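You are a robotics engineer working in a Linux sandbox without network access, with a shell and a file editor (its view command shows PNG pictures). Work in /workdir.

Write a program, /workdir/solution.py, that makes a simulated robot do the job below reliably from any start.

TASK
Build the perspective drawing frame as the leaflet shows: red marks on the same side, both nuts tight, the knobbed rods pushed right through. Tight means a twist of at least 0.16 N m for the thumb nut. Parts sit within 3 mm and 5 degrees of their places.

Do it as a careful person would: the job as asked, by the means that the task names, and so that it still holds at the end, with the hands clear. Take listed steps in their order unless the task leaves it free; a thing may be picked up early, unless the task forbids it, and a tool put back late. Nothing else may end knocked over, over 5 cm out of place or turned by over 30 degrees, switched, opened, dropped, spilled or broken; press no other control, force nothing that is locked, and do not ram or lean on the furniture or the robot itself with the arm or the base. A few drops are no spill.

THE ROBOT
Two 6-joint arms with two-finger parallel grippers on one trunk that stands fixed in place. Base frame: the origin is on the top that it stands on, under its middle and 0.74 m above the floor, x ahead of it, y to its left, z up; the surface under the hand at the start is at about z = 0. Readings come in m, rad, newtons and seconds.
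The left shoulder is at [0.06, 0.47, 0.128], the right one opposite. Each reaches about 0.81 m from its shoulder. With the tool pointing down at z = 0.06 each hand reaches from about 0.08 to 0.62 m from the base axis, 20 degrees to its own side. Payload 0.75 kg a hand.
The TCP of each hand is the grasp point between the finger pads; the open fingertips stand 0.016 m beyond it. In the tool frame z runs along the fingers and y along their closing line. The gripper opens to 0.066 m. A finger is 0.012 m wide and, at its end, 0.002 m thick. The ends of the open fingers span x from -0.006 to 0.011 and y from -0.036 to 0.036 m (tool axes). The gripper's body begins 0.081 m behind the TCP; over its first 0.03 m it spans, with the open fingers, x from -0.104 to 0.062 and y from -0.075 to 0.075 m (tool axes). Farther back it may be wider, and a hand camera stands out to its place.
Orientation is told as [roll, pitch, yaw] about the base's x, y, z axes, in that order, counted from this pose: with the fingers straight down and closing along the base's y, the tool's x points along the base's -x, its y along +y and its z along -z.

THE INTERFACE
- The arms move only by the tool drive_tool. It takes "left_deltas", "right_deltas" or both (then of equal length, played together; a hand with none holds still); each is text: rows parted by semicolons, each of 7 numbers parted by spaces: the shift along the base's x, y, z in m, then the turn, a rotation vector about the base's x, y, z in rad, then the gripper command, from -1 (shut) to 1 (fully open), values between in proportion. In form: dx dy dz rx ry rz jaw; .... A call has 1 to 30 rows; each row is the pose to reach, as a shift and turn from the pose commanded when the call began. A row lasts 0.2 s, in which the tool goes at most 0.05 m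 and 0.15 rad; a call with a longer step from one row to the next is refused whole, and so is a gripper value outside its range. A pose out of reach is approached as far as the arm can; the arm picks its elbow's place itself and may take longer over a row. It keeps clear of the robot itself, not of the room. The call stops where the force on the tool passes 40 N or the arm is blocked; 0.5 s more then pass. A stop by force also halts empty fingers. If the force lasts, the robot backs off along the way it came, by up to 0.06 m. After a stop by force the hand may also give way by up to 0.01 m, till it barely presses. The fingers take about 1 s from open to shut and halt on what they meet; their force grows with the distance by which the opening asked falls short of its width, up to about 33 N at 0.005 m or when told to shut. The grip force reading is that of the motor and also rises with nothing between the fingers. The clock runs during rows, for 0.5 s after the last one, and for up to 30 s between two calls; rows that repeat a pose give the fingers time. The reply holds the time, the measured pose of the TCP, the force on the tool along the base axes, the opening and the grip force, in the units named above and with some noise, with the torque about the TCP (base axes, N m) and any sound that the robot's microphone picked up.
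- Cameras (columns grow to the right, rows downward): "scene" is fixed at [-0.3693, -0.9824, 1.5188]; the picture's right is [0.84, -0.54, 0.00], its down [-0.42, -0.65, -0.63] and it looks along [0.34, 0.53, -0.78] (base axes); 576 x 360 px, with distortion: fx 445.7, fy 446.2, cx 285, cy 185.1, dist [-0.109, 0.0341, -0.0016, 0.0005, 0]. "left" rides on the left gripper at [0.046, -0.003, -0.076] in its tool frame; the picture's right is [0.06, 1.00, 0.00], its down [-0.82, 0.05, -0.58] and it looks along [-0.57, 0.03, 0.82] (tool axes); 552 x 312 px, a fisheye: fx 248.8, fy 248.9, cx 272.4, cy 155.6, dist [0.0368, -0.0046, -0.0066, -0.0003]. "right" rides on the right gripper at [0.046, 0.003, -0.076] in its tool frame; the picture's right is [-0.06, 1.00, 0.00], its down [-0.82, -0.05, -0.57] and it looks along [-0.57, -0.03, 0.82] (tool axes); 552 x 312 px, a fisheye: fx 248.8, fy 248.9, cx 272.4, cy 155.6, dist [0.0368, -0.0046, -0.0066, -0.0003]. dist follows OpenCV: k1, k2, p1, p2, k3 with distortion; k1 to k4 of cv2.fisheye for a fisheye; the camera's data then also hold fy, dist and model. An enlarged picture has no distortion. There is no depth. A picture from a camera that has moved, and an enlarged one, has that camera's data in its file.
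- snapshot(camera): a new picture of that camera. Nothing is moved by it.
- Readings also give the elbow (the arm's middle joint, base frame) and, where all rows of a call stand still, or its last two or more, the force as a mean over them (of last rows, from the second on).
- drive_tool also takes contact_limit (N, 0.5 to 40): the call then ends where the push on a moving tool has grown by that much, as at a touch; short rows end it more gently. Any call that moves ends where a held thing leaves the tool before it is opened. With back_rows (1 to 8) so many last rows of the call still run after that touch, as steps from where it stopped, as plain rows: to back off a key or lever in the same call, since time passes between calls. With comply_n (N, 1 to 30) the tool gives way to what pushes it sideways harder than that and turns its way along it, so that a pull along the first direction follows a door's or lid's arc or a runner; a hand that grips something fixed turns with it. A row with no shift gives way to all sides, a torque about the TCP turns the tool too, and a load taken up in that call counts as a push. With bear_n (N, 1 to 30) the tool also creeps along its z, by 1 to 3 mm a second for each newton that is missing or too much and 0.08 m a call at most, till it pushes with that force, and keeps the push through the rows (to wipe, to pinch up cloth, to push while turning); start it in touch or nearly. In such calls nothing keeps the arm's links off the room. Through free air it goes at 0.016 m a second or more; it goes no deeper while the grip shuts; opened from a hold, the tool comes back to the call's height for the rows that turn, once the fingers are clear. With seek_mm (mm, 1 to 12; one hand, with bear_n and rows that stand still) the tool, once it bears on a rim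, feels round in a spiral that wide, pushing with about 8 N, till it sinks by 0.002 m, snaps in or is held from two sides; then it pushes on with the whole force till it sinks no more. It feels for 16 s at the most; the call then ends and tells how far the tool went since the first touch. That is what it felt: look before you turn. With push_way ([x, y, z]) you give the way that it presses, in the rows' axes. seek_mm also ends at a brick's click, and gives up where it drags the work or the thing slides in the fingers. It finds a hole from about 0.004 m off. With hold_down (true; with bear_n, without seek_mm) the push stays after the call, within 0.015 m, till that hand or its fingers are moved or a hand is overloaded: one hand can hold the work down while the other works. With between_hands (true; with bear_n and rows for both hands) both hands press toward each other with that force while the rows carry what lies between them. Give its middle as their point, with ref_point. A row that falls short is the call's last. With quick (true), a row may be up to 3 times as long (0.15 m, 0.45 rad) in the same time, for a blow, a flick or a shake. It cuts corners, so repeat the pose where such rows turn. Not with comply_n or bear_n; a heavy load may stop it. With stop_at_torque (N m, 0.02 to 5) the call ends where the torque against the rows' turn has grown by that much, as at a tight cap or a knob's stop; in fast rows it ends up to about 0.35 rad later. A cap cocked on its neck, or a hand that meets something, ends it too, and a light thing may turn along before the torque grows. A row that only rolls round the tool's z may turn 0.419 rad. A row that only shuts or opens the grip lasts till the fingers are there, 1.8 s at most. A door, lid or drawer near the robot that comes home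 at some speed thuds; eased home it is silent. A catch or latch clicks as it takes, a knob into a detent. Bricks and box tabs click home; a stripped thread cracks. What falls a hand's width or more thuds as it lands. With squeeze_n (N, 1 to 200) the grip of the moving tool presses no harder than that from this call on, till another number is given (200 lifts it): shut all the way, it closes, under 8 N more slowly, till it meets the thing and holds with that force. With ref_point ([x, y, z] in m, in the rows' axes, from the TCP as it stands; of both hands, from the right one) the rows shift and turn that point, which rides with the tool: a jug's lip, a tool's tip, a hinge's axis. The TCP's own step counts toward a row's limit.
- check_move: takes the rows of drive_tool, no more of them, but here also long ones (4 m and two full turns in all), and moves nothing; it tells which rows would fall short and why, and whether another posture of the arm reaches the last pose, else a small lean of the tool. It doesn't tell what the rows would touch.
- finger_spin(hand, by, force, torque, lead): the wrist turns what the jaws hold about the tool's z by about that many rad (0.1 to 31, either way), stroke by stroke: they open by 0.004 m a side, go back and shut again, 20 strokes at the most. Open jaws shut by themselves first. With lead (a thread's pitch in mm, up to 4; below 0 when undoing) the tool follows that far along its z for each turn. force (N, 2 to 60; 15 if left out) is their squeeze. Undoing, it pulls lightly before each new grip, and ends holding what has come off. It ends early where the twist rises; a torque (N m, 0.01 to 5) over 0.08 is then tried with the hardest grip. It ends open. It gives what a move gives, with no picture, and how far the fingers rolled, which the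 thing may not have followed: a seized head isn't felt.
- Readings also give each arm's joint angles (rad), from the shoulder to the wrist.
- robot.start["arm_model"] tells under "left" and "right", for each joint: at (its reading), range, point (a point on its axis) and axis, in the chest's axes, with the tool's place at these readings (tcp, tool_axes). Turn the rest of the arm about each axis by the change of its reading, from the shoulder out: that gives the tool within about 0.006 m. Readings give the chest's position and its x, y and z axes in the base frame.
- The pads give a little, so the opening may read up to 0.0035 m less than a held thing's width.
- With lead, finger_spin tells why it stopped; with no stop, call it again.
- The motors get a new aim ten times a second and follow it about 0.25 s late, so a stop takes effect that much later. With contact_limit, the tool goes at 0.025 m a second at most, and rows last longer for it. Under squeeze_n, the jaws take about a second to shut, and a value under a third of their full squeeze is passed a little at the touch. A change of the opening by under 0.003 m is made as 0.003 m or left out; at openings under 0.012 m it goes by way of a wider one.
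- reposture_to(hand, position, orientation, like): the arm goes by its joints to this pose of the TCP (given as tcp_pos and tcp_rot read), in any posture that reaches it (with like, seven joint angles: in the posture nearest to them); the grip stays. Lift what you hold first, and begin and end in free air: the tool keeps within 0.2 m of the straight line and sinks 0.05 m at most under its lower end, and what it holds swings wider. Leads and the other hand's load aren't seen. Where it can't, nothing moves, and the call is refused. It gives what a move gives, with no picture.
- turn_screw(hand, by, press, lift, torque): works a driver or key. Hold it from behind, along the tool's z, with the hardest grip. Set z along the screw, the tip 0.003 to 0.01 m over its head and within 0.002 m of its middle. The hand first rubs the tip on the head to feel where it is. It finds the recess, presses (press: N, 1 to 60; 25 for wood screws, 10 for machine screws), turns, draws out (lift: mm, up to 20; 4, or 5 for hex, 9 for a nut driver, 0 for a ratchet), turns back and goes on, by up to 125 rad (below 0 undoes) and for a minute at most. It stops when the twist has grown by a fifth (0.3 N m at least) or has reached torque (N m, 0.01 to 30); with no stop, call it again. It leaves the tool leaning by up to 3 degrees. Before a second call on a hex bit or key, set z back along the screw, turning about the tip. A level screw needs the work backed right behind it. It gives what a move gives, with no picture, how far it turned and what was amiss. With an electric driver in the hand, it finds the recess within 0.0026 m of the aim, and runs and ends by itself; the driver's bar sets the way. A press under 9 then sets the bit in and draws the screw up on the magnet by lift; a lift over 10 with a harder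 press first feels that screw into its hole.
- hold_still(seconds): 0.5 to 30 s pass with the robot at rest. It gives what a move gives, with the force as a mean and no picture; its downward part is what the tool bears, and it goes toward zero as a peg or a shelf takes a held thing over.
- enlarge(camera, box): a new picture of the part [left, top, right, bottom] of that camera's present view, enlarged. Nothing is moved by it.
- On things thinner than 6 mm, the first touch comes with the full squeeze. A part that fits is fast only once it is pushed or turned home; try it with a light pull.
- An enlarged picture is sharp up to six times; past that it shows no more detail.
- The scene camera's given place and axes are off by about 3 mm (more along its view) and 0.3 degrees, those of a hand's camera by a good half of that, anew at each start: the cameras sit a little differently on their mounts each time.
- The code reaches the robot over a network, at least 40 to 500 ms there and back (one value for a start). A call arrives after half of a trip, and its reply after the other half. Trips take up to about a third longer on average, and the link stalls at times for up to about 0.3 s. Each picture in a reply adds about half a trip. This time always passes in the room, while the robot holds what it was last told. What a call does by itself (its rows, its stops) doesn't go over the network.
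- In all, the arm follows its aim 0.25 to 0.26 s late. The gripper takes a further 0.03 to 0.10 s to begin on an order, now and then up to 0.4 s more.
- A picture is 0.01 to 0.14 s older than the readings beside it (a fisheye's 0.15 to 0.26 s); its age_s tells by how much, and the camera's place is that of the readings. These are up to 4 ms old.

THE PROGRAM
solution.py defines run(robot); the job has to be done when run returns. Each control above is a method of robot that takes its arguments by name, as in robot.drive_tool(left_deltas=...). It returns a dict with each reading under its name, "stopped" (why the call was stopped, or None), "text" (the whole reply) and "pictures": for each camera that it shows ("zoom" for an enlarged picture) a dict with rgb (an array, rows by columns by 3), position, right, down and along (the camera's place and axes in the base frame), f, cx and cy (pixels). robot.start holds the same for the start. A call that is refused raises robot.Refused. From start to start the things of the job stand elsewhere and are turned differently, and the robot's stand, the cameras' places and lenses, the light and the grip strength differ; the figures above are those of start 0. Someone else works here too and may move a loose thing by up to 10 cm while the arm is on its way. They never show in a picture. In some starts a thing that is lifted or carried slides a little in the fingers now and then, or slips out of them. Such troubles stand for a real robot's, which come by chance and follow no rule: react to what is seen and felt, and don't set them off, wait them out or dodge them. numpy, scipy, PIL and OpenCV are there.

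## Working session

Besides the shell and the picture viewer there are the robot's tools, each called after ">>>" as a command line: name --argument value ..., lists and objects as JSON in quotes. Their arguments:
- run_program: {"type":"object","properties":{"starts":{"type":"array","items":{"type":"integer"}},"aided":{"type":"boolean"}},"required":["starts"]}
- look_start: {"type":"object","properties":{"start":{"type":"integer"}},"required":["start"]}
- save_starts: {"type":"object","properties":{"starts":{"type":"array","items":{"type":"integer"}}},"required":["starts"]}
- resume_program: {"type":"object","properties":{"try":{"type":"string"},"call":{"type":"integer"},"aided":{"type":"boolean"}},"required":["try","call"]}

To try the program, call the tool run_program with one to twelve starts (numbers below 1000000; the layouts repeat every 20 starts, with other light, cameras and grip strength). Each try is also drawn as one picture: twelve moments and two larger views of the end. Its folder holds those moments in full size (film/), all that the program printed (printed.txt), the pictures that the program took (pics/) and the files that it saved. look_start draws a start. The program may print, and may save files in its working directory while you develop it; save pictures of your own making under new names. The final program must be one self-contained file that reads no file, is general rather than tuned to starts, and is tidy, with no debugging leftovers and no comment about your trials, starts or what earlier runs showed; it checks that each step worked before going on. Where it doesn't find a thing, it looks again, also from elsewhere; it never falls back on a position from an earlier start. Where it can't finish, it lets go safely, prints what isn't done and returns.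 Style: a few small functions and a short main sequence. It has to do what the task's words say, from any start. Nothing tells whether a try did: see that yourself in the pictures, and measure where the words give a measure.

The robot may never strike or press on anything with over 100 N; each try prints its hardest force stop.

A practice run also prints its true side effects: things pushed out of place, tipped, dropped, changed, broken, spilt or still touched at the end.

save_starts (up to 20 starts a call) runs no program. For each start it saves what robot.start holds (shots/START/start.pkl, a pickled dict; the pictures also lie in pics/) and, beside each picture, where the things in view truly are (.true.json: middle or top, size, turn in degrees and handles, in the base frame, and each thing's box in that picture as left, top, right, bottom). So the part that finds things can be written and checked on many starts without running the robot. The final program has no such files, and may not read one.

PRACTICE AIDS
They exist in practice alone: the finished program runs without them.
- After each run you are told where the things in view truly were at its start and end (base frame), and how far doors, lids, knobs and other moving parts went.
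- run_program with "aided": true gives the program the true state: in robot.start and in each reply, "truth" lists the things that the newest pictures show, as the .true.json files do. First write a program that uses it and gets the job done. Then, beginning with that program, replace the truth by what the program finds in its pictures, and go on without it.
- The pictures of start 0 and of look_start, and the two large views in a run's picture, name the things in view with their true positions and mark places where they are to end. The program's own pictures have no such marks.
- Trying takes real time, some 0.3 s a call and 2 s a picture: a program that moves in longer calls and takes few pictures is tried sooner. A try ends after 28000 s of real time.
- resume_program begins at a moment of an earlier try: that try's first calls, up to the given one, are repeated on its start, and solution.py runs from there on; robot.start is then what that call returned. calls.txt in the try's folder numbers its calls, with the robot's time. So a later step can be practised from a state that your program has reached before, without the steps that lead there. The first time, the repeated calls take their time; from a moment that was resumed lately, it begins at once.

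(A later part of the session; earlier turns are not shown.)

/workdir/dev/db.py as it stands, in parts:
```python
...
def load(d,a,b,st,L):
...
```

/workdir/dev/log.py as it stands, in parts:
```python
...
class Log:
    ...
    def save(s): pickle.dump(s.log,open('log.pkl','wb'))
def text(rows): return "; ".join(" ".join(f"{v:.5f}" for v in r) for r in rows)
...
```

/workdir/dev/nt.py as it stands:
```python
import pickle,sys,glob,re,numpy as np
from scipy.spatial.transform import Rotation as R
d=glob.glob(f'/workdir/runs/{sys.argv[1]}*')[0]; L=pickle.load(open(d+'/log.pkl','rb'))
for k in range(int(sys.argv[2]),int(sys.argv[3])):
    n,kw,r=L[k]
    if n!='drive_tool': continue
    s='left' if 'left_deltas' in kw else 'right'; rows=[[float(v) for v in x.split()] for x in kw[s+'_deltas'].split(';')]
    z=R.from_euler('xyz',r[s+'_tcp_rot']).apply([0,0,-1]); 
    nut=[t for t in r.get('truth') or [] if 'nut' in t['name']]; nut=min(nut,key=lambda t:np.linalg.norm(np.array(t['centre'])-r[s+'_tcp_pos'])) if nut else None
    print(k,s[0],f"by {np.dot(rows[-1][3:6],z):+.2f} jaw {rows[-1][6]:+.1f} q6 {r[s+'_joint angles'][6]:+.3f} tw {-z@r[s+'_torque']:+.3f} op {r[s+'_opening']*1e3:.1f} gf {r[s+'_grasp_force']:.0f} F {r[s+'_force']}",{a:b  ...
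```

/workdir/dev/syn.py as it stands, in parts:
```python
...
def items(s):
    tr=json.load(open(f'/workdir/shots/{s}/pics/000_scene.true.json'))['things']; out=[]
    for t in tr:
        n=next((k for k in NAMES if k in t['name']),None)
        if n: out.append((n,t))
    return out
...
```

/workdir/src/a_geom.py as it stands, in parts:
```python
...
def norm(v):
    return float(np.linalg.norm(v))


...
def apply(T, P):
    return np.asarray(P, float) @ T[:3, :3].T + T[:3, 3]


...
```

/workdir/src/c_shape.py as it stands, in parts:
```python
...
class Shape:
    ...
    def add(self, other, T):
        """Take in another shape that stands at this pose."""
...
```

```bash
cd /workdir; cat > dev/nt2.py <<'EOF'
import pickle,sys,glob,re,numpy as np
from scipy.spatial.transform import Rotation as R
def series(d):
    L=pickle.load(open(d+'/log.pkl','rb')); out=[]; cur=None; free={'left':[], 'right':[]}
    for k,(n,kw,r) in enumerate(L):
        if n!='drive_tool': continue
        s='left' if 'left_deltas' in kw else 'right'; rows=[[float(v) for v in x.split()] for x in kw[s+'_deltas'].split(';')]
        z=R.from_euler('xyz',r[s+'_tcp_rot']).apply([0,0,-1]); by=np.dot(rows[-1][3:6],z); tw=-z@r[s+'_torque']
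        still=np.abs(rows[-1][:3]).max()==0
        if still and by<-1 and rows[-1][6]>0: free[s].append(-tw)
        if still and abs(by-0.035)<0.003:
            nut=[t for t in r.get('truth') or [] if 'nut' in t['name']]; nut=min(nut,key=lambda t:np.linalg.norm(np.array(t['centre'])-r[s+'_tcp_pos'])) if nut else None
            if cur is None: cur=[]; out.append((k,s,r[s+'_grasp_force'],cur))
            cur.append((tw,nut['yaw'] if nut else np.nan,r[s+'_opening']*1e3,abs(r[s+'_joint angles'][6])))
        else: cur=None
    return out,free
if __name__=='__main__':
  for d in sorted(glob.glob(f'/workdir/runs/{sys.argv[1]}*')):
    out,free=series(d)
    for k,s,g,c in out:
        c=np.array(c); print(d[-3:],k,s[0],f'gf {g:.0f} free {np.mean(free[s]):.3f} yaw {c[0,1]:.0f}..{c[-1,1]:.0f} n{len(c)} op {c[0,2]:.1f}..{c[-1,2]:.1f}',' '.join(f'{v*100:.0f}' for v in c[:,0][:24]))
EOF
python3 dev/nt2.py 046_start410 | awk 'NR<8||NR%3==0'; python3 dev/nt2.py 040; python3 dev/nt2.py 042
```

```text
410 334 r gf 21 free 0.065 yaw 103..95 n8 op 21.4..21.9 20 24 31 28 32 29 30 29
410 433 l gf 22 free 0.049 yaw -4..-16 n11 op 21.4..21.9 16 21 19 23 23 23 26 29 29 24 22
410 463 l gf 21 free 0.049 yaw -16..-18 n5 op 21.4..21.9 23 25 23 29 27
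410 486 l gf 21 free 0.049 yaw -18..-19 n4 op 21.6..22.1 21 25 19 25
410 508 l gf 21 free 0.049 yaw -19..-21 n5 op 21.8..22.4 23 23 25 26 31
410 532 l gf 21 free 0.049 yaw -28..-29 n8 op 21.4..21.9 16 20 19 24 25 23 18 22
410 558 l gf 21 free 0.049 yaw -29..-30 n4 op 22.1..22.4 26 29 25 25
410 603 l gf 21 free 0.049 yaw -31..-31 n5 op 21.8..22.4 21 28 29 23 22
410 710 l gf 21 free 0.049 yaw -33..-33 n4 op 21.9..22.4 21 22 27 23
410 800 l gf 21 free 0.049 yaw -41..-42 n6 op 21.4..21.9 18 22 23 26 26 25
410 888 l gf 21 free 0.049 yaw -44..-45 n19 op 22.7..0.0 21 23 19 5 2 9 7 3 10 14 16 19 23 17 14 17 4 12 0
410 1003 l gf 21 free 0.049 yaw -48..-49 n21 op 22.6..0.0 25 25 21 23 10 7 2 8 5 10 9 15 18 21 19 21 14 15 1 5 -2
410 1147 l gf 21 free 0.049 yaw -49..-51 n32 op 22.4..0.0 21 25 24 11 13 2 10 4 7 11 12 15 21 21 21 9 18 23 18 19 -1 -1 4 5
410 1242 l gf 21 free 0.049 yaw -52..-52 n4 op 22.1..22.4 29 26 29 23
410 1308 l gf 21 free 0.049 yaw -54..-54 n3 op 21.8..22.1 28 25 28
410 1372 l gf 21 free 0.049 yaw -55..-56 n4 op 21.4..21.9 20 24 21 24
410 1440 l gf 22 free 0.049 yaw -57..-57 n4 op 21.4..22.1 25 24 28 27
410 1544 l gf 21 free 0.049 yaw -58..-59 n4 op 21.4..21.9 24 27 26 24
410 1611 l gf 21 free 0.049 yaw -59..-60 n4 op 21.4..21.9 26 26 25 25
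410 1678 l gf 21 free 0.049 yaw -61..-61 n3 op 21.8..22.1 28 28 26
410 1741 l gf 21 free 0.049 yaw -61..-62 n4 op 21.6..22.1 20 26 26 27
410 1844 l gf 22 free 0.049 yaw -62..-62 n9 op 21.8..0.0 24 22 28 26 16 14 10 5 0
410 1917 l gf 21 free 0.049 yaw -63..-64 n3 op 21.8..22.1 27 23 28
420 390 r gf 33 free 0.041 yaw -40..-56 n11 op 21.3..21.3 18 23 21 25 26 28 29 31 35 34 36
420 506 l gf 33 free 0.052 yaw 122..101 n14 op 21.3..21.3 20 20 23 29 24 31 31 29 32 37 32 33 38 37
421 311 r gf 33 free 0.052 yaw 60..47 n9 op 21.2..21.2 20 25 26 26 29 33 35 36 39
421 471 l gf 33 free 0.051 yaw 143..126 n11 op 21.2..21.2 24 28 24 27 28 33 29 34 38 34 39
428 280 r gf 33 free 0.069 yaw 101..19 n42 op 21.3..21.3 9 5 5 10 6 8 11 7 8 8 11 11 11 6 6 10 10 8 9 13 5 9 9 9
428 379 r gf 33 free 0.069 yaw -47..-65 n10 op 21.3..21.3 23 27 25 25 30 28 36 33 38 35
428 494 l gf 33 free 0.049 yaw 49..35 n9 op 21.3..21.3 23 22 28 29 32 36 31 34 38
433 415 r gf 22 free 0.074 yaw -130..-147 n14 op 21.2..22.0 17 20 17 28 26 26 32 27 30 37 34 35 32 32
433 537 l gf 22 free 0.078 yaw -145..-158 n12 op 21.2..22.0 22 21 26 30 22 22 30 34 29 32 27 31
```

```bash
cd /workdir; python3 -c "
import pickle,glob
L=pickle.load(open('runs/046_start410/log.pkl','rb'))
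print([t for t in L[443][2]['truth'] if 'nut' in t['name']][0]); print(L[423][2]['text'][-700:])
for f in sorted(glob.glob('runs/*/calls.txt')):
    n=sum('finger_spin' in l for l in open(f))
    if n: print(f,n)
"; python3 dev/nt.py 046_start410 1822 1856 | cut -c1-150
```

```text
{'name': 'thumb nut', 'centre': [0.294, 0.125, 0.182], 'size': [0.024, 0.024, 0.017], 'yaw': -16.0, 'tilt': 0, 'foot_top_z': [0.173, 0.19]}

left_grasp_force: 12.1
left_joint angles: [0.972, 0.232, 0.0, 1.396, -0.021, 1.566, -1.806]
left_elbow: [0.1321, 0.365, 0.4061]
right_tcp_pos: [0.1993, -0.416, 0.2907]
right_tcp_rot: [0.033, -0.012, -0.045]
right_force: [-0.1, 0.3, -0.8]
right_torque: [0.01, 0.0, 0.01]
right_opening: 0.0398
right_grasp_force: 0.0
right_joint angles: [0.335, -0.675, 0.0, 1.939, 0.028, 1.855, 0.387]
right_elbow: [-0.073, -0.5161, 0.3989]
left joints allow a turn about the tool's z of: [1.222, -4.712]
chest position: [0.0, 0.0001, 0.1279]
chest axes: [[1.0, 0.0, 0.0], [0.0, 1.0, 0.0], [0.0, 0.0, 1.0]]
stopped in row 20 (left hand): the torque grew by the amount asked; the commanded pose is now the measured one
runs/014_start10/calls.txt 6
1823 r by -0.00 jaw +1.0 q6 +0.166 tw -0.057 op 65.9 gf 0 F [2.1, 1.4, 3.0]   nut 97 z181.0
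1825 l by +0.00 jaw +1.0 q6 +0.389 tw -0.040 op 65.9 gf 0 F [0.8, 0.0, -0.2]   nut -62 z181.0
1826 r by -0.01 jaw +1.0 q6 +0.382 tw +0.070 op 65.9 gf 0 F [2.2, -0.4, 1.7]   nut 97 z181.0
1827 l by +1.59 jaw +0.3 q6 -0.574 tw +0.068 op 41.6 gf 0 F [-3.3, 5.4, -2.4]   nut -62 z181.0
1829 l by -0.01 jaw +0.3 q6 -0.567 tw -0.059 op 41.6 gf 0 F [4.6, -4.3, 2.2]   nut -62 z181.0
1831 l by +0.01 jaw +0.3 q6 -0.571 tw -0.050 op 41.6 gf 0 F [5.0, -5.4, 1.3]   nut -62 z181.0
1832 l by +0.00 jaw -1.0 q6 -0.567 tw -0.061 op 21.6 gf 21 F [3.6, -5.1, 2.2] {'squeeze_n': 200}  nut -62 z181.0
1833 l by +0.00 jaw -1.0 q6 -0.567 tw -0.008 op 21.8 gf 13 F [3.3, -5.3, 0.1] {'squeeze_n': 12}  nut -62 z181.0
1834 l by +2.23 jaw -1.0 q6 -0.602 tw -0.063 op 22.1 gf 12 F [1.5, 0.9, 2.8] {'stop_at_torque': 0.05} stopped in row 2 (le nut -62 z182.0
1836 l by -0.00 jaw -1.0 q6 -0.599 tw +0.032 op 21.9 gf 11 F [0.4, -0.7, -0.2]   nut -62 z182.0
1837 l by +0.00 jaw +0.2 q6 -0.599 tw +0.006 op 39.8 gf 0 F [0.5, -1.0, 1.4]   nut -62 z181.0
1838 l by -0.00 jaw +0.2 q6 -0.599 tw -0.030 op 39.8 gf 0 F [-1.9, 3.3, -3.0]   nut -62 z181.0
1839 l by -3.14 jaw +0.5 q6 +2.534 tw -0.075 op 49.9 gf 0 F [0.0, 1.5, -1.6]   nut -62 z181.0
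1841 l by +0.01 jaw +0.5 q6 +2.534 tw -0.040 op 49.9 gf 0 F [1.3, -1.1, 2.2]   nut -62 z181.0
1842 l by +0.00 jaw -1.0 q6 +2.536 tw +0.000 op 21.8 gf 21 F [-0.3, 0.7, 2.5] {'squeeze_n': 200}  nut -62 z181.0
1843 l by -0.00 jaw -1.0 q6 +2.536 tw +0.048 op 21.8 gf 21 F [2.1, -1.7, 6.0]   nut -62 z181.0
1844 l by +0.03 jaw -1.0 q6 +2.512 tw +0.245 op 21.8 gf 22 F [-0.2, -0.7, 4.7]   nut -62 z181.0
1845 l by +0.03 jaw -1.0 q6 +2.478 tw +0.220 op 21.9 gf 21 F [2.2, -4.0, 7.9]   nut -62 z181.0
1846 l by +0.03 jaw -1.0 q6 +2.447 tw +0.284 op 22.1 gf 21 F [1.1, -3.4, 5.2]   nut -63 z181.0
1847 l by +0.03 jaw -1.0 q6 +2.414 tw +0.264 op 22.1 gf 21 F [-0.8, 0.3, 2.3]   nut -63 z181.0
1848 l by +0.03 jaw -1.0 q6 +2.372 tw +0.158 op 22.1 gf 21 F [0.3, -1.7, 2.6]   nut -63 z181.0
1849 l by +0.03 jaw -1.0 q6 +2.335 tw +0.142 op 21.8 gf 21 F [1.1, -2.2, 4.2]   nut -63 z182.0
1850 l by +0.03 jaw -1.0 q6 +2.304 tw +0.101 op 21.1 gf 21 F [1.9, -4.8, 4.4]   nut -63 z182.0
1851 l by +0.03 jaw -1.0 q6 +2.260 tw +0.052 op 15.7 gf 21 F [-0.2, -3.8, 0.5]   nut -62 z182.0
1852 l by +0.03 jaw -1.0 q6 +2.227 tw +0.001 op 0.0 gf 16 F [-1.3, 1.4, -2.2]  stopped in row 2 (le nut -62 z182.0
1854 l by +0.00 jaw -1.0 q6 +2.227 tw +0.019 op 0.0 gf 16 F [0.5, -1.8, 1.2]   nut -62 z182.0
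1855 l by +0.00 jaw +1.0 q6 +2.227 tw +0.040 op 65.9 gf 0 F [-1.5, 1.5, -1.1]   nut -62 z181.0
```

```bash
cd /workdir; python3 -c "
import pickle,glob
L=pickle.load(open('runs/014_start10/log.pkl','rb'))
for k,(n,kw,r) in enumerate(L):
    if n=='finger_spin': print(k,kw,r['right_grasp_force'],r['text'].split('chest axes')[1].split('\n',1)[1][:300],[(t['yaw'],t['centre'][2]) for t in r.get('truth',[]) if 'nut' in t['name']])
"; cat > dev/nt3.py <<'EOF'
from nt2 import *
rows=[]
for d in sorted(glob.glob('/workdir/runs/0[34]*')):
    try: out,free=series(d)
    except Exception: continue
    seen=set()
    for k,s,g,c in out:
        c=np.array(c)
        if len(c)<3 or not free[s]: continue
        best=max(c[i:i+3,0].mean() for i in range(len(c)-2)); slip=c[-1,2]>c[:,2].min()+0.4
        if slip and best>0.15 and (d,s) not in seen: rows.append((g,np.mean(free[s]),len(free[s]),best,best-np.mean(free[s]),np.sort(c[:,0])[-3]-0.12,c[0,2],len(c),int(d[-3:]) if d[-3:].isdigit() else 0)); seen.add((d,s))
        elif not slip: rows.append((g,np.mean(free[s]),len(free[s]),-best,0,0,0,0,0))
rows=np.array(sorted(rows)); np.set_printoptions(precision=3,suppress=True,linewidth=160)
print(len(rows),'grip',np.percentile(rows[:,0],[0,5,25,50,75,100]),'free',np.percentile(rows[:,1],[0,5,25,50,75,95,100])); print(rows[rows[:,3]>0][:45])
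EOF
cd dev; python3 nt3.py
```

```text
310 {'hand': 'right', 'by': 31, 'force': 15, 'torque': 0.25, 'lead': 1.0} 0.1 stops so far: 3, the hardest at 40 N
fingers rolled: 9.425
strokes: 7 [(93.0, 0.009), (-55.0, 0.186)]
311 {'hand': 'right', 'by': 31, 'force': 15, 'torque': 0.25, 'lead': 1.0} 0.0 stops so far: 3, the hardest at 40 N
fingers rolled: 5.306
strokes: 6 [(93.0, 0.009), (6.0, 0.185)]
312 {'hand': 'right', 'by': 31, 'force': 15, 'torque': 0.25, 'lead': 1.0} 0.1 stops so far: 3, the hardest at 40 N
fingers rolled: 8.604
strokes: 4 [(93.0, 0.009), (-120.0, 0.184)]
337 {'hand': 'left', 'by': 31, 'force': 15, 'torque': 0.25, 'lead': 1.0} 0.0 stops so far: 3, the hardest at 40 N
fingers rolled: 3.019
strokes: 5 [(57.0, 0.187), (-119.0, 0.184)]
338 {'hand': 'left', 'by': 31, 'force': 15, 'torque': 0.25, 'lead': 1.0} 0.0 stops so far: 3, the hardest at 40 N
fingers rolled: 0.052
strokes: 3 [(57.0, 0.187), (-117.0, 0.184)]
339 {'hand': 'left', 'by': 31, 'force': 15, 'torque': 0.25, 'lead': 1.0} 0.0 stops so far: 3, the hardest at 40 N
fingers rolled: 0.559
strokes: 1
stopped: the grip shut on nothing [(22.0, 0.188), (-119.0, 0.184)]
109 grip [20.6 20.8 21.3 28.8 32.9 33.6] free [0.035 0.042 0.049 0.052 0.063 0.071 0.078]
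[[ 20.7     0.065   7.      0.35    0.286   0.208  21.3    26.    301.   ]
 [ 21.      0.057   7.      0.301   0.245   0.188  21.3    12.    301.   ]
 [ 21.      0.07    8.      0.214   0.144   0.097  21.2    14.    324.   ]
 [ 21.2     0.065   7.      0.302   0.237   0.179  21.4     8.    410.   ]
 [ 21.4     0.046   8.      0.256   0.21    0.111  21.2     8.    324.   ]
 [ 21.5     0.049  17.      0.28    0.231   0.138  21.4    11.    410.   ]
 [ 22.      0.078   7.      0.316   0.238   0.194  21.2    12.    433.   ]
 [ 22.3     0.074   7.      0.352   0.278   0.218  21.2    14.    433.   ]
 [ 23.5     0.039   7.      0.294   0.255   0.164  21.5     8.    330.   ]
 [ 23.6     0.065   7.      0.326   0.262   0.201  21.3    22.    317.   ]
 [ 23.9     0.067   7.      0.301   0.234   0.161  21.4    25.    364.   ]
 [ 24.      0.048   8.      0.282   0.234   0.144  21.4     9.    364.   ]
 [ 24.8     0.037   8.      0.279   0.242   0.143  21.3    10.    336.   ]
 [ 25.1     0.064   7.      0.331   0.268   0.202  21.3    11.    336.   ]
 [ 28.      0.051   7.      0.34    0.289   0.23   21.3    15.    329.   ]
 [ 28.8     0.06    7.      0.327   0.267   0.213  21.2    22.    315.   ]
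 [ 32.3     0.054   7.      0.338   0.284   0.211  21.1    40.    325.   ]
 [ 33.3     0.05    7.      0.364   0.314   0.219  21.2    15.    369.   ]]
```

```bash
cd /workdir; python3 - <<'EOF'
from PIL import Image
import glob
fs=sorted(glob.glob('runs/045_start410/film/*.png')); ims=[Image.open(fs[k]) for k in (3,4,5,6,7,11)]
print(ims[0].size); W,H=ims[0].size
box=(int(W*0.28),int(H*0.12),int(W*0.68),int(H*0.65)); w,h=box[2]-box[0],box[3]-box[1]; s=400/w
M=Image.new('RGB',(1200,int(h*s)*2))
for i,im in enumerate(ims): M.paste(im.crop(box).resize((400,int(h*s)),Image.LANCZOS),(i%3*400,i//3*int(h*s)))
M.save('v/a.png')
EOF
awk '$2>280 && $2<560{printf "%s:%s ",int($2),substr($4,1,1)}' runs/045_start410/calls.txt
```

```text
(640, 400)
280:d 285:d 286:r 287:d 288:d 290:d 291:e 298:d 300:d 307:d 309:d 309:e 313:d 316:d 318:d 324:d 325:d 327:d 329:d 329:e 337:d 343:d 343:e 346:d 346:e 351:d 352:d 355:d 359:d 360:r 362:d 364:d 367:d 368:e 373:d 373:e 379:d 380:e 388:d 394:d 396:d 397:e 404:d 411:d 412:d 412:e 429:d 434:d 434:e 439:d 440:e 446:d 447:e 454:d 461:d 464:d 464:e 470:d 470:e 483:d 485:d 485:e 488:d 489:e 493:d 494:d 497:d 503:d 503:e 506:d 507:e 510:d 510:e 514:d 516:d 516:e 518:d 519:d 522:d 522:e 530:d 531:d 532:e 535:d 536:d 540:d 540:e 545:d 545:e 546:e 546:e 549:d 550:e 553:d 553:e 557:d 558:e 
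```

View /workdir/v/a.png

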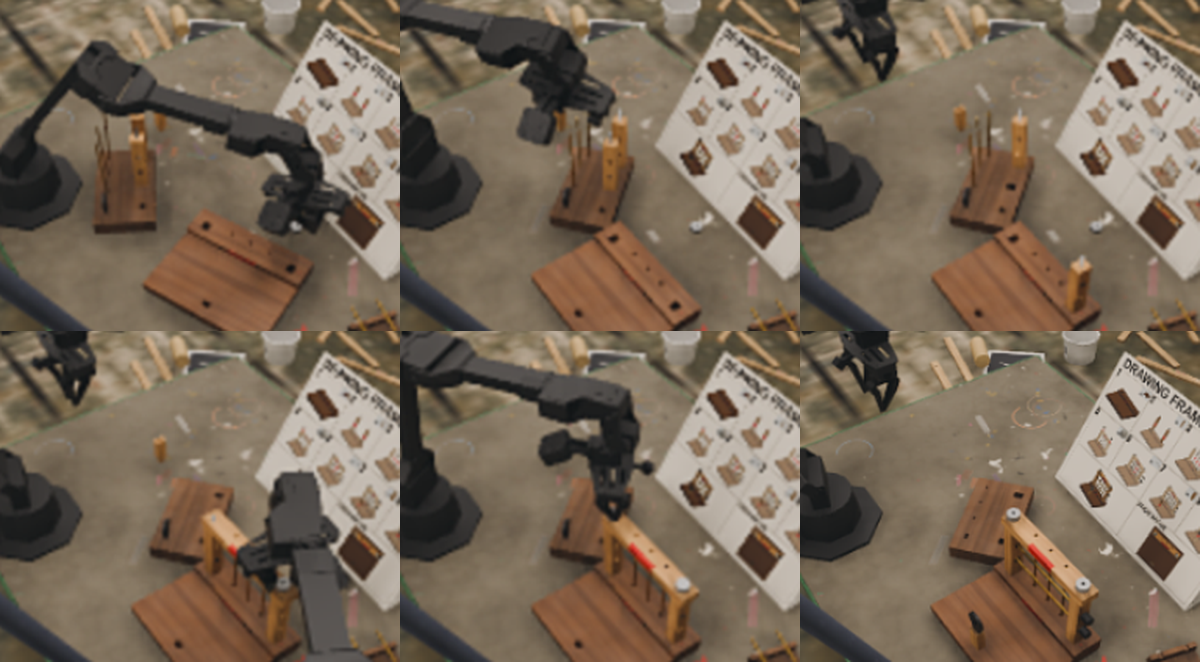

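```bash
cd /workdir; awk '$4=="enlarge"{n++; if($2>300&&$2<530) printf "%d@%ds ",n,$2}' runs/045_start410/calls.txt; echo; ls runs/045_start410/pics | head -8; python3 - <<'EOF'
import glob,json
fs=sorted(glob.glob('/workdir/runs/045_start410/pics/*zoom*.png')); T=[float(l.split()[1]) for l in open('/workdir/runs/045_start410/calls.txt') if 'enlarge' in l]
print(len(fs),len(T))
from PIL import Image,ImageDraw
sel=[(f,t) for f,t in zip(fs,T) if 340<t<500][:15]
M=Image.new('RGB',(5*256,3*256))
for i,(f,t) in enumerate(sel):
    im=Image.open(f).convert('RGB'); im.thumbnail((256,256)); ImageDraw.Draw(im).text((3,3),f'{t:.0f}',fill='yellow'); M.paste(im,(i%5*256,i//5*256))
M.save('/workdir/v/a.png')
EOF
```

```text
28@309s 29@329s 30@343s 31@346s 32@368s 33@373s 34@380s 35@397s 36@412s 37@434s 38@440s 39@447s 40@464s 41@470s 42@485s 43@489s 44@503s 45@507s 46@510s 47@516s 48@522s 
000_left.json
000_left.png
000_right.json
000_right.png
000_scene.json
000_scene.png
009_zoom.json
009_zoom.png
276 276
```

View /workdir/v/a.png

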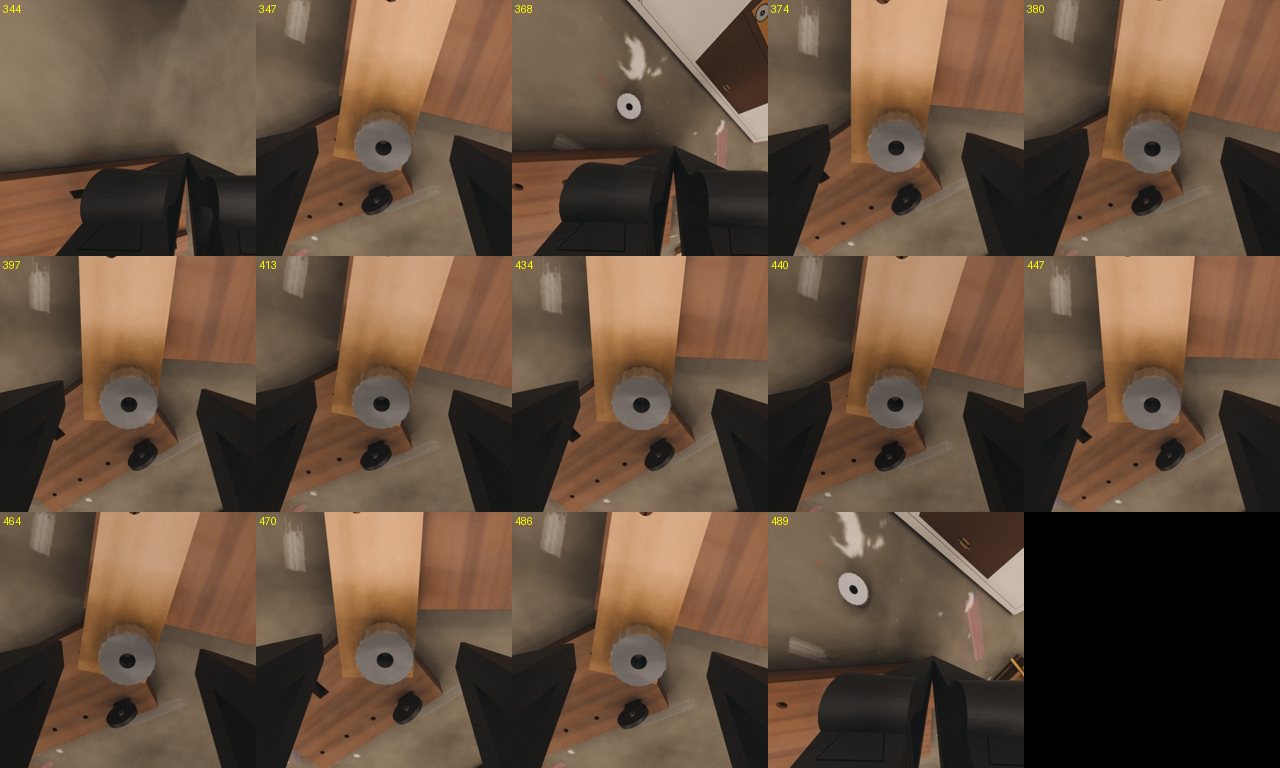

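```bash
cd /workdir; python3 - <<'EOF'
import glob,json,os
fs=sorted(glob.glob('/workdir/runs/045_start410/pics/*zoom*.png'),key=lambda f:int(os.path.basename(f).split('_')[0])); T=[float(l.split()[1]) for l in open('/workdir/runs/045_start410/calls.txt') if 'enlarge' in l]
from PIL import Image,ImageDraw
sel=[(f,t) for f,t in zip(fs,T) if 340<t<510][:15]
M=Image.new('RGB',(5*256,3*256))
for i,(f,t) in enumerate(sel):
    im=Image.open(f).convert('RGB'); im.thumbnail((256,256)); ImageDraw.Draw(im).text((3,3),f'{t:.0f}',fill='yellow'); M.paste(im,(i%5*256,i//5*256))
M.save('/workdir/v/a.png')
EOF
```

```text
(no output)
```

View /workdir/v/a.png

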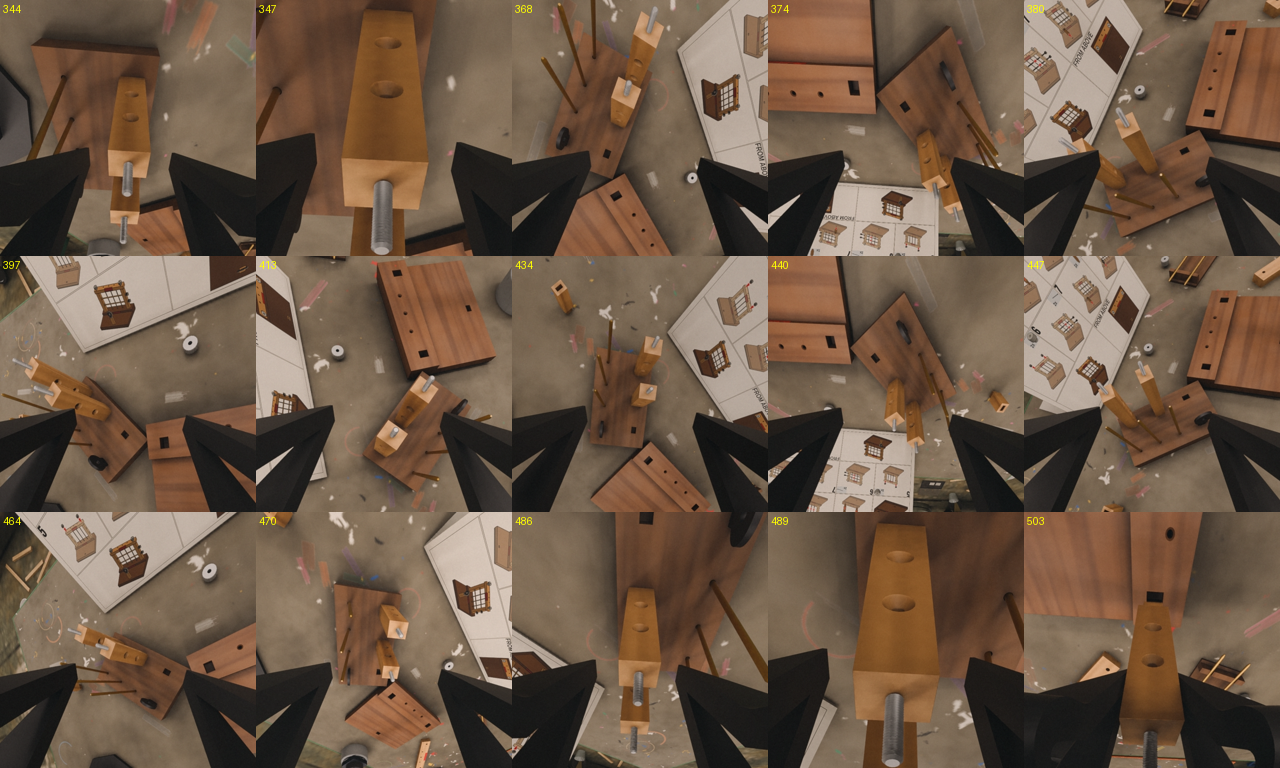

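```bash
cd /workdir; cat > dev/mv.py <<'EOF'
import pickle,glob,sys,numpy as np
n=0
for f in sorted(glob.glob(f'/workdir/runs/{sys.argv[1]}*/log.pkl')):
    L=pickle.load(open(f,'rb')); last={}; 
    if not L[0][2].get('truth'): continue
    n+=1
    for k,(nm,kw,r) in enumerate(L):
        for t in r.get('truth') or []:
            if 'stand' in t['name'] or 'rest' in t['name']:
                p=np.array(t['centre'])
                if t['name'] in last and np.linalg.norm(p-last[t['name']][0])>0.007:
                    s='left' if 'left_deltas' in kw else 'right'
                    print(f.split('/')[3],last[t['name']][1],k,t['name'],((p-last[t['name']][0])*1e3).round(),'tilt',t['tilt'],'op',r.get(s+'_opening'),'gf',r.get(s+'_grasp_force'),(r.get('stopped') or '')[:50])
                last[t['name']]=(p,k)
print(n)
EOF
python3 dev/mv.py '0[234]' | cut -c1-170 | tail -50
```

```text
028_start247 321 322 drilled stand [-7. -2.  0.] tilt 0 op 0.0236 gf 22.7 
028_start247 348 349 drilled stand [-16.  -1.   0.] tilt 0 op 0.0253 gf 22.7 
028_start247 414 415 drilled stand [-4.  9.  0.] tilt 0 op 0.0037 gf 22.4 
028_start247 466 467 drilled stand [  0. -12.   0.] tilt 0 op 0.0002 gf 23.2 
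036_start351 269 270 drilled stand [-104.    8.    2.] tilt 2 op 0.0051 gf 32.8 
038_start360 164 165 drilled stand [ 0. 93.  0.] tilt 0 op 0.0045 gf 32.9 
038_start364 876 877 notched rest [  12. -142.    0.] tilt 0 op 0.0039 gf 24.2 
121
```

```bash
cd /workdir; for a in "036_start351 264 272" "038_start360 158 167" "038_start364 870 880"; do set -- $a; echo "== $a"; awk -F'[][ ]' -v a=$2 -v b=$3 '$2>=a && $2<=b' runs/$1/trace.txt | grep -v "fit@" | cut -c1-165; done; python3 - <<'EOF'
import pickle
for d,a,b in (('036_start351',267,271),('038_start360',162,166),('038_start364',874,878)):
    L=pickle.load(open(f'/workdir/runs/{d}/log.pkl','rb'))
    for k in range(a,b):
        r=L[k][2]; print(d,k,[(t['name'][:9],t['centre'],t['tilt']) for t in r.get('truth',[]) if ('plain' in t['name'] and 'rest' not in d and d!='038_start364' and t['centre'][1]>0.13) or ('knob' in t['name'] and d=='038_start364')])
EOF
```

```text
== 036_start351 264 272
[264 600s]    l n7 to (314.0 365.4 166.9) miss (-1.2 -0.1 -1.6)(-0.0 0.3 -0.0) F(0.6 0.4 -3.3) op 25.4 sag(-1 0 -0 0 1 0) 
[265 603s] DROP upright (318.4 371.2 145.9)
[268 606s]    resume l (-0.1 0.1 0.1)(0.0 0.0 0.0)  
[268 606s]    l n40 to (272.9 -55.4 188.8) miss (46.7 427.3 7.3)(-0.1 0.0 4.0) F(-0.9 0.7 0.3) op 4.3 sag(0 0 0 0 0 0) the held thing was dropped (dev)
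[269 608s]    l n6 to (319.6 371.9 290.0) miss (-0.3 0.2 -2.5)(0.0 0.0 0.2) F(-3.2 0.5 -3.9) op 4.3 sag(-0 0 -2 -0 0 3) 
[270 614s]    l n22 to (120.0 250.0 290.0) miss (5.8 1.0 3.4)(-0.2 -0.7 0.2) F(5.0 -2.6 3.5) op 5.1 sag(5 1 1 -5 -12 6) 
[272 618s]    l n15 to (200.0 100.0 290.0) miss (-6.0 -0.6 -1.0)(0.2 0.8 -0.6) F(-2.7 6.3 -5.0) op 4.3 sag(-0 0 0 -1 0 -3) 
== 038_start360 158 167
[159 590s]    resume l (-0.1 0.4 -0.1)(0.1 0.1 0.1)  
[159 590s]    l n14 to (302.9 39.7 188.9) miss (0.1 -0.3 0.1)(0.2 -0.0 -0.1) F(-2.2 2.9 -1.9) op 4.3 sag(0 0 0 0 0 0) the held thing was dropped (dev)
[159 590s] TROUBLE in install the left arm was stopped: the held thing was dropped (dev)
[159 590s] recover keep=True
[160 591s] install ===== upright
[161 592s]    l n2 to (302.9 39.7 188.9) miss (-0.2 0.2 -0.0)(0.2 -0.0 -0.1) F(4.0 -6.6 2.9) op 4.2 sag(0 0 0 0 0 0) 
[162 592s] look -> False off (-0.6 -0.1 54.2)(0.0 0.2 -0.2)
[162 592s] back_out (-0.6 -0.1 54.2)
[163 595s]    l n1 to (302.7 39.9 189.0) miss (0.1 0.4 0.0)(-0.0 -0.0 0.0) F(1.2 -2.3 2.0) op 4.3 push 
[164 596s]    l n2 to (302.8 40.3 189.1) miss (-0.3 0.6 0.1)(0.2 0.0 -0.0) F(0.4 -1.8 -0.1) op 4.3 push 
[164 596s] TROUBLE in install the upright or its seat cannot be seen
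[164 596s] recover keep=False
[165 600s]    l n13 to (373.8 214.2 181.9) miss (-20.9 -32.2 7.9)(-3.1 -0.0 -4.3) F(-1.2 -18.4 6.7) op 4.5 sag(-7 -7 7 -20 -25 -26) 
[166 600s] look -> False off (39.6 -19.6 62.0)(0.1 -3.1 -4.3)
[166 600s] back_out (39.6 -19.6 62.0)
[167 602s]    l n1 to (352.9 182.0 189.8) miss (0.2 0.2 -0.2)(0.0 1.1 0.3) F(-5.3 -0.8 0.8) op 4.5 push 
== 038_start364 870 880
[870 1836s]    r n8 to (307.5 -116.4 123.1) miss (-0.4 0.2 0.6)(-0.0 0.0 -0.0) F(-3.1 -4.7 -2.6) op 3.9 sag(1 -2 -1 1 4 -0) 
[871 1836s] look -> False off (-0.1 -0.4 37.9)(0.0 -0.1 -0.0)
[872 1839s]    r n8 to (310.4 -114.9 123.1) miss (-0.4 -0.8 1.1)(-0.1 -0.2 0.1) F(-3.0 -4.2 -2.1) op 3.9 push 
[875 1842s]    feel stopped (1.8 3.4 4.8) (-4.2 -10.1 0.8)
[875 1842s] peck -> knobbed rod aside (0.0 3.2) False (1.7 4.9 37.5)
[875 1842s] enter -> 30 False (1.7 4.9 37.5)
[875 1842s] press_home -> False (1.7 4.9 37.5)
[875 1842s] back_out (1.7 4.9 37.5)
[876 1842s]    r n1 to (311.4 -115.2 123.3) miss (1.1 0.2 -0.0)(0.0 -0.3 -0.2) F(-0.9 -2.0 0.1) op 3.9 push 
[877 1849s]    r n27 to (342.9 -317.2 123.3) miss (-0.5 1.3 0.4)(0.1 -0.3 -0.1) F(4.2 2.4 0.3) op 3.9 push 
[877 1849s] TROUBLE in install the knobbed rod does not go into its seat
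[877 1849s] recover keep=True
[878 1850s]    l n2 to (197.4 421.7 290.0) miss (0.1 -0.3 -0.5)(0.1 0.1 0.1) F(-1.7 1.1 -2.8) op 66.0 sag(-1 0 1 1 1 2) 
[878 1850s] install ===== knobbed rod
[879 1851s]    r n2 to (337.8 -318.0 123.1) miss (-0.3 0.1 -0.3)(-0.3 -0.2 -0.1) F(4.7 2.7 -0.2) op 3.9 sag(1 -3 -1 -5 2 -5) 
[880 1851s]    tip swung (0.2 -0.1 -3.9)
[880 1851s] look -> True off (3.9 -2.0 139.4)(-0.4 -0.9 0.3)
036_start351 267 [('plain gri', [0.249, 0.369, 0.085], 3), ('plain gri', [0.245, 0.321, 0.085], 2), ('plain gri', [0.246, 0.276, 0.085], 2)]
036_start351 268 [('plain gri', [0.249, 0.369, 0.085], 3), ('plain gri', [0.245, 0.321, 0.085], 2), ('plain gri', [0.246, 0.276, 0.085], 2)]
036_start351 269 [('plain gri', [0.249, 0.369, 0.085], 3), ('plain gri', [0.245, 0.321, 0.085], 2), ('plain gri', [0.246, 0.276, 0.085], 2)]
036_start351 270 [('plain gri', [0.101, 0.331, 0.086], 5), ('plain gri', [0.123, 0.301, 0.086], 9), ('plain gri', [0.159, 0.262, 0.086], 6)]
038_start360 162 [('plain gri', [0.298, 0.289, 0.085], 2), ('plain gri', [0.297, 0.244, 0.085], 2), ('plain gri', [0.296, 0.199, 0.085], 2)]
038_start360 163 [('plain gri', [0.298, 0.289, 0.085], 2), ('plain gri', [0.297, 0.244, 0.085], 2), ('plain gri', [0.296, 0.199, 0.085], 2)]
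038_start360 164 [('plain gri', [0.298, 0.289, 0.085], 2), ('plain gri', [0.297, 0.244, 0.085], 2), ('plain gri', [0.296, 0.199, 0.085], 2)]
038_start360 165 [('plain gri', [0.285, 0.373, 0.085], 5), ('plain gri', [0.292, 0.328, 0.085], 5), ('plain gri', [0.299, 0.284, 0.085], 5)]
038_start364 874 [('knobbed g', [0.313, -0.143, 0.087], 131), ('knobbed g', [0.284, 0.033, 0.081], 88)]
038_start364 875 [('knobbed g', [0.313, -0.143, 0.087], 131), ('knobbed g', [0.284, 0.033, 0.081], 88)]
038_start364 876 [('knobbed g', [0.314, -0.143, 0.087], 131), ('knobbed g', [0.284, 0.033, 0.081], 88)]
038_start364 877 [('knobbed g', [0.343, -0.343, 0.088], 131), ('knobbed g', [0.284, 0.033, 0.081], 88)]
```

```bash
cd /workdir; cat > dev/lf.py <<'EOF'
import pickle,glob,sys,numpy as np,collections
S=collections.defaultdict(list)
for f in sorted(glob.glob(f'/workdir/runs/{sys.argv[1]}*/log.pkl')):
    L=pickle.load(open(f,'rb'))
    if not L[0][2].get('truth'): continue
    for k,(nm,kw,r) in enumerate(L[:-3]):
        if kw.get('squeeze_n')!=200: continue
        s='left' if 'left_deltas' in kw else 'right'; p=np.array(r[s+'_tcp_pos']); r2=L[k+1][2]
        if s+'_tcp_pos' not in r2: continue
        up=r2[s+'_tcp_pos'][2]-p[2]
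        if up<0.025: continue
        def near(r,p,name=None): return min((t for t in r.get('truth') or [] if (name is None or t['name']==name) and not any(w in t['name'] for w in ('stand','rest','board','leaflet'))),key=lambda t:np.linalg.norm((t['centre']-p)*(1,1,0.2)),default=None)
        a=near(r,p)
        if a is None: continue
        b=near(r2,np.array(a['centre']),a['name'])
        if b is None: continue
        st=[(t['centre'][2],t['tilt']) for t in r2['truth'] if 'stand' in t['name'] or 'rest' in t['name']]
        lag=(up-(b['centre'][2]-a['centre'][2]))*1e3; S[a['name']].append(lag)
        if abs(lag)>6 or any(t>0 for z,t in st): print(f.split('/')[3],k,a['name'],f'up {up*1e3:.0f} lag {lag:.0f}',st,'tilt',b['tilt'],'gf',r[s+'_grasp_force'],'op',r[s+'_opening'],r2[s+'_opening'],(r2['stopped'] or '')[:30])
for n,v in S.items(): print(n,len(v),np.percentile(v,[0,5,50,95,100]).round())
EOF
python3 dev/lf.py '0[234]' | cut -c1-170 | tail -40
```

```text
021_start11 80 thumb nut up 54 lag 62 [(0.015, 0), (0.012, 0)] tilt 1 gf 0.1 op 0.0417 0.0424 
021_start11 183 thumb nut up 53 lag 53 [(0.015, 0), (0.012, 0)] tilt 1 gf 0.1 op 0.0417 0.0417 
022_start11 94 thumb nut up 53 lag 53 [(0.015, 0), (0.012, 0)] tilt 0 gf 0.2 op 0.0423 0.0423 
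022_start11 209 thumb nut up 53 lag 53 [(0.015, 0), (0.012, 0)] tilt 0 gf 0.0 op 0.0423 0.0423 
028_start240 289 plain grid rod up 39 lag 8 [(0.015, 0), (0.012, 0)] tilt 2 gf 33.3 op 0.0036 0.0036 
034_start317 54 head rail up 35 lag 35 [(0.012, 0), (0.015, 0)] tilt 0 gf 23.8 op 0.0338 0.0 stopped in row 6 (right hand):
035_start325 157 plain grid rod up 39 lag 14 [(0.015, 0), (0.012, 0)] tilt 2 gf 32.0 op 0.0035 0.0035 
037_start344 346 knobbed grid rod up 39 lag 7 [(0.012, 0), (0.015, 0)] tilt 87 gf 33.2 op 0.0143 0.0143 
037_start344 405 drilled upright up 39 lag 16 [(0.015, 0), (0.012, 0)] tilt 0 gf 33.1 op 0.0257 0.025 
037_start348 391 plain grid rod up 38 lag 12 [(0.015, 0), (0.012, 0)] tilt 2 gf 22.9 op 0.0035 0.0038 
038_start362 306 head rail up 39 lag 39 [(0.012, 0), (0.015, 0)] tilt 0 gf 32.1 op 0.0339 0.0 stopped in row 8 (right hand):
039_start368 315 peep sight up 39 lag 39 [(0.015, 0), (0.012, 0)] tilt 0 gf 33.0 op 0.002 0.002 
thumb nut 231 [-3. -0.  0.  1. 62.]
knobbed grid rod 112 [-3. -2. -0.  1.  7.]
drilled upright 168 [-4. -1. -0.  0. 16.]
plain grid rod 228 [-2. -1. -0.  1. 14.]
head rail 87 [-1. -1.  0.  1. 39.]
sight post 69 [-1. -0.  0.  1.  1.]
peep sight 67 [-1. -1. -0.  1. 39.]
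```

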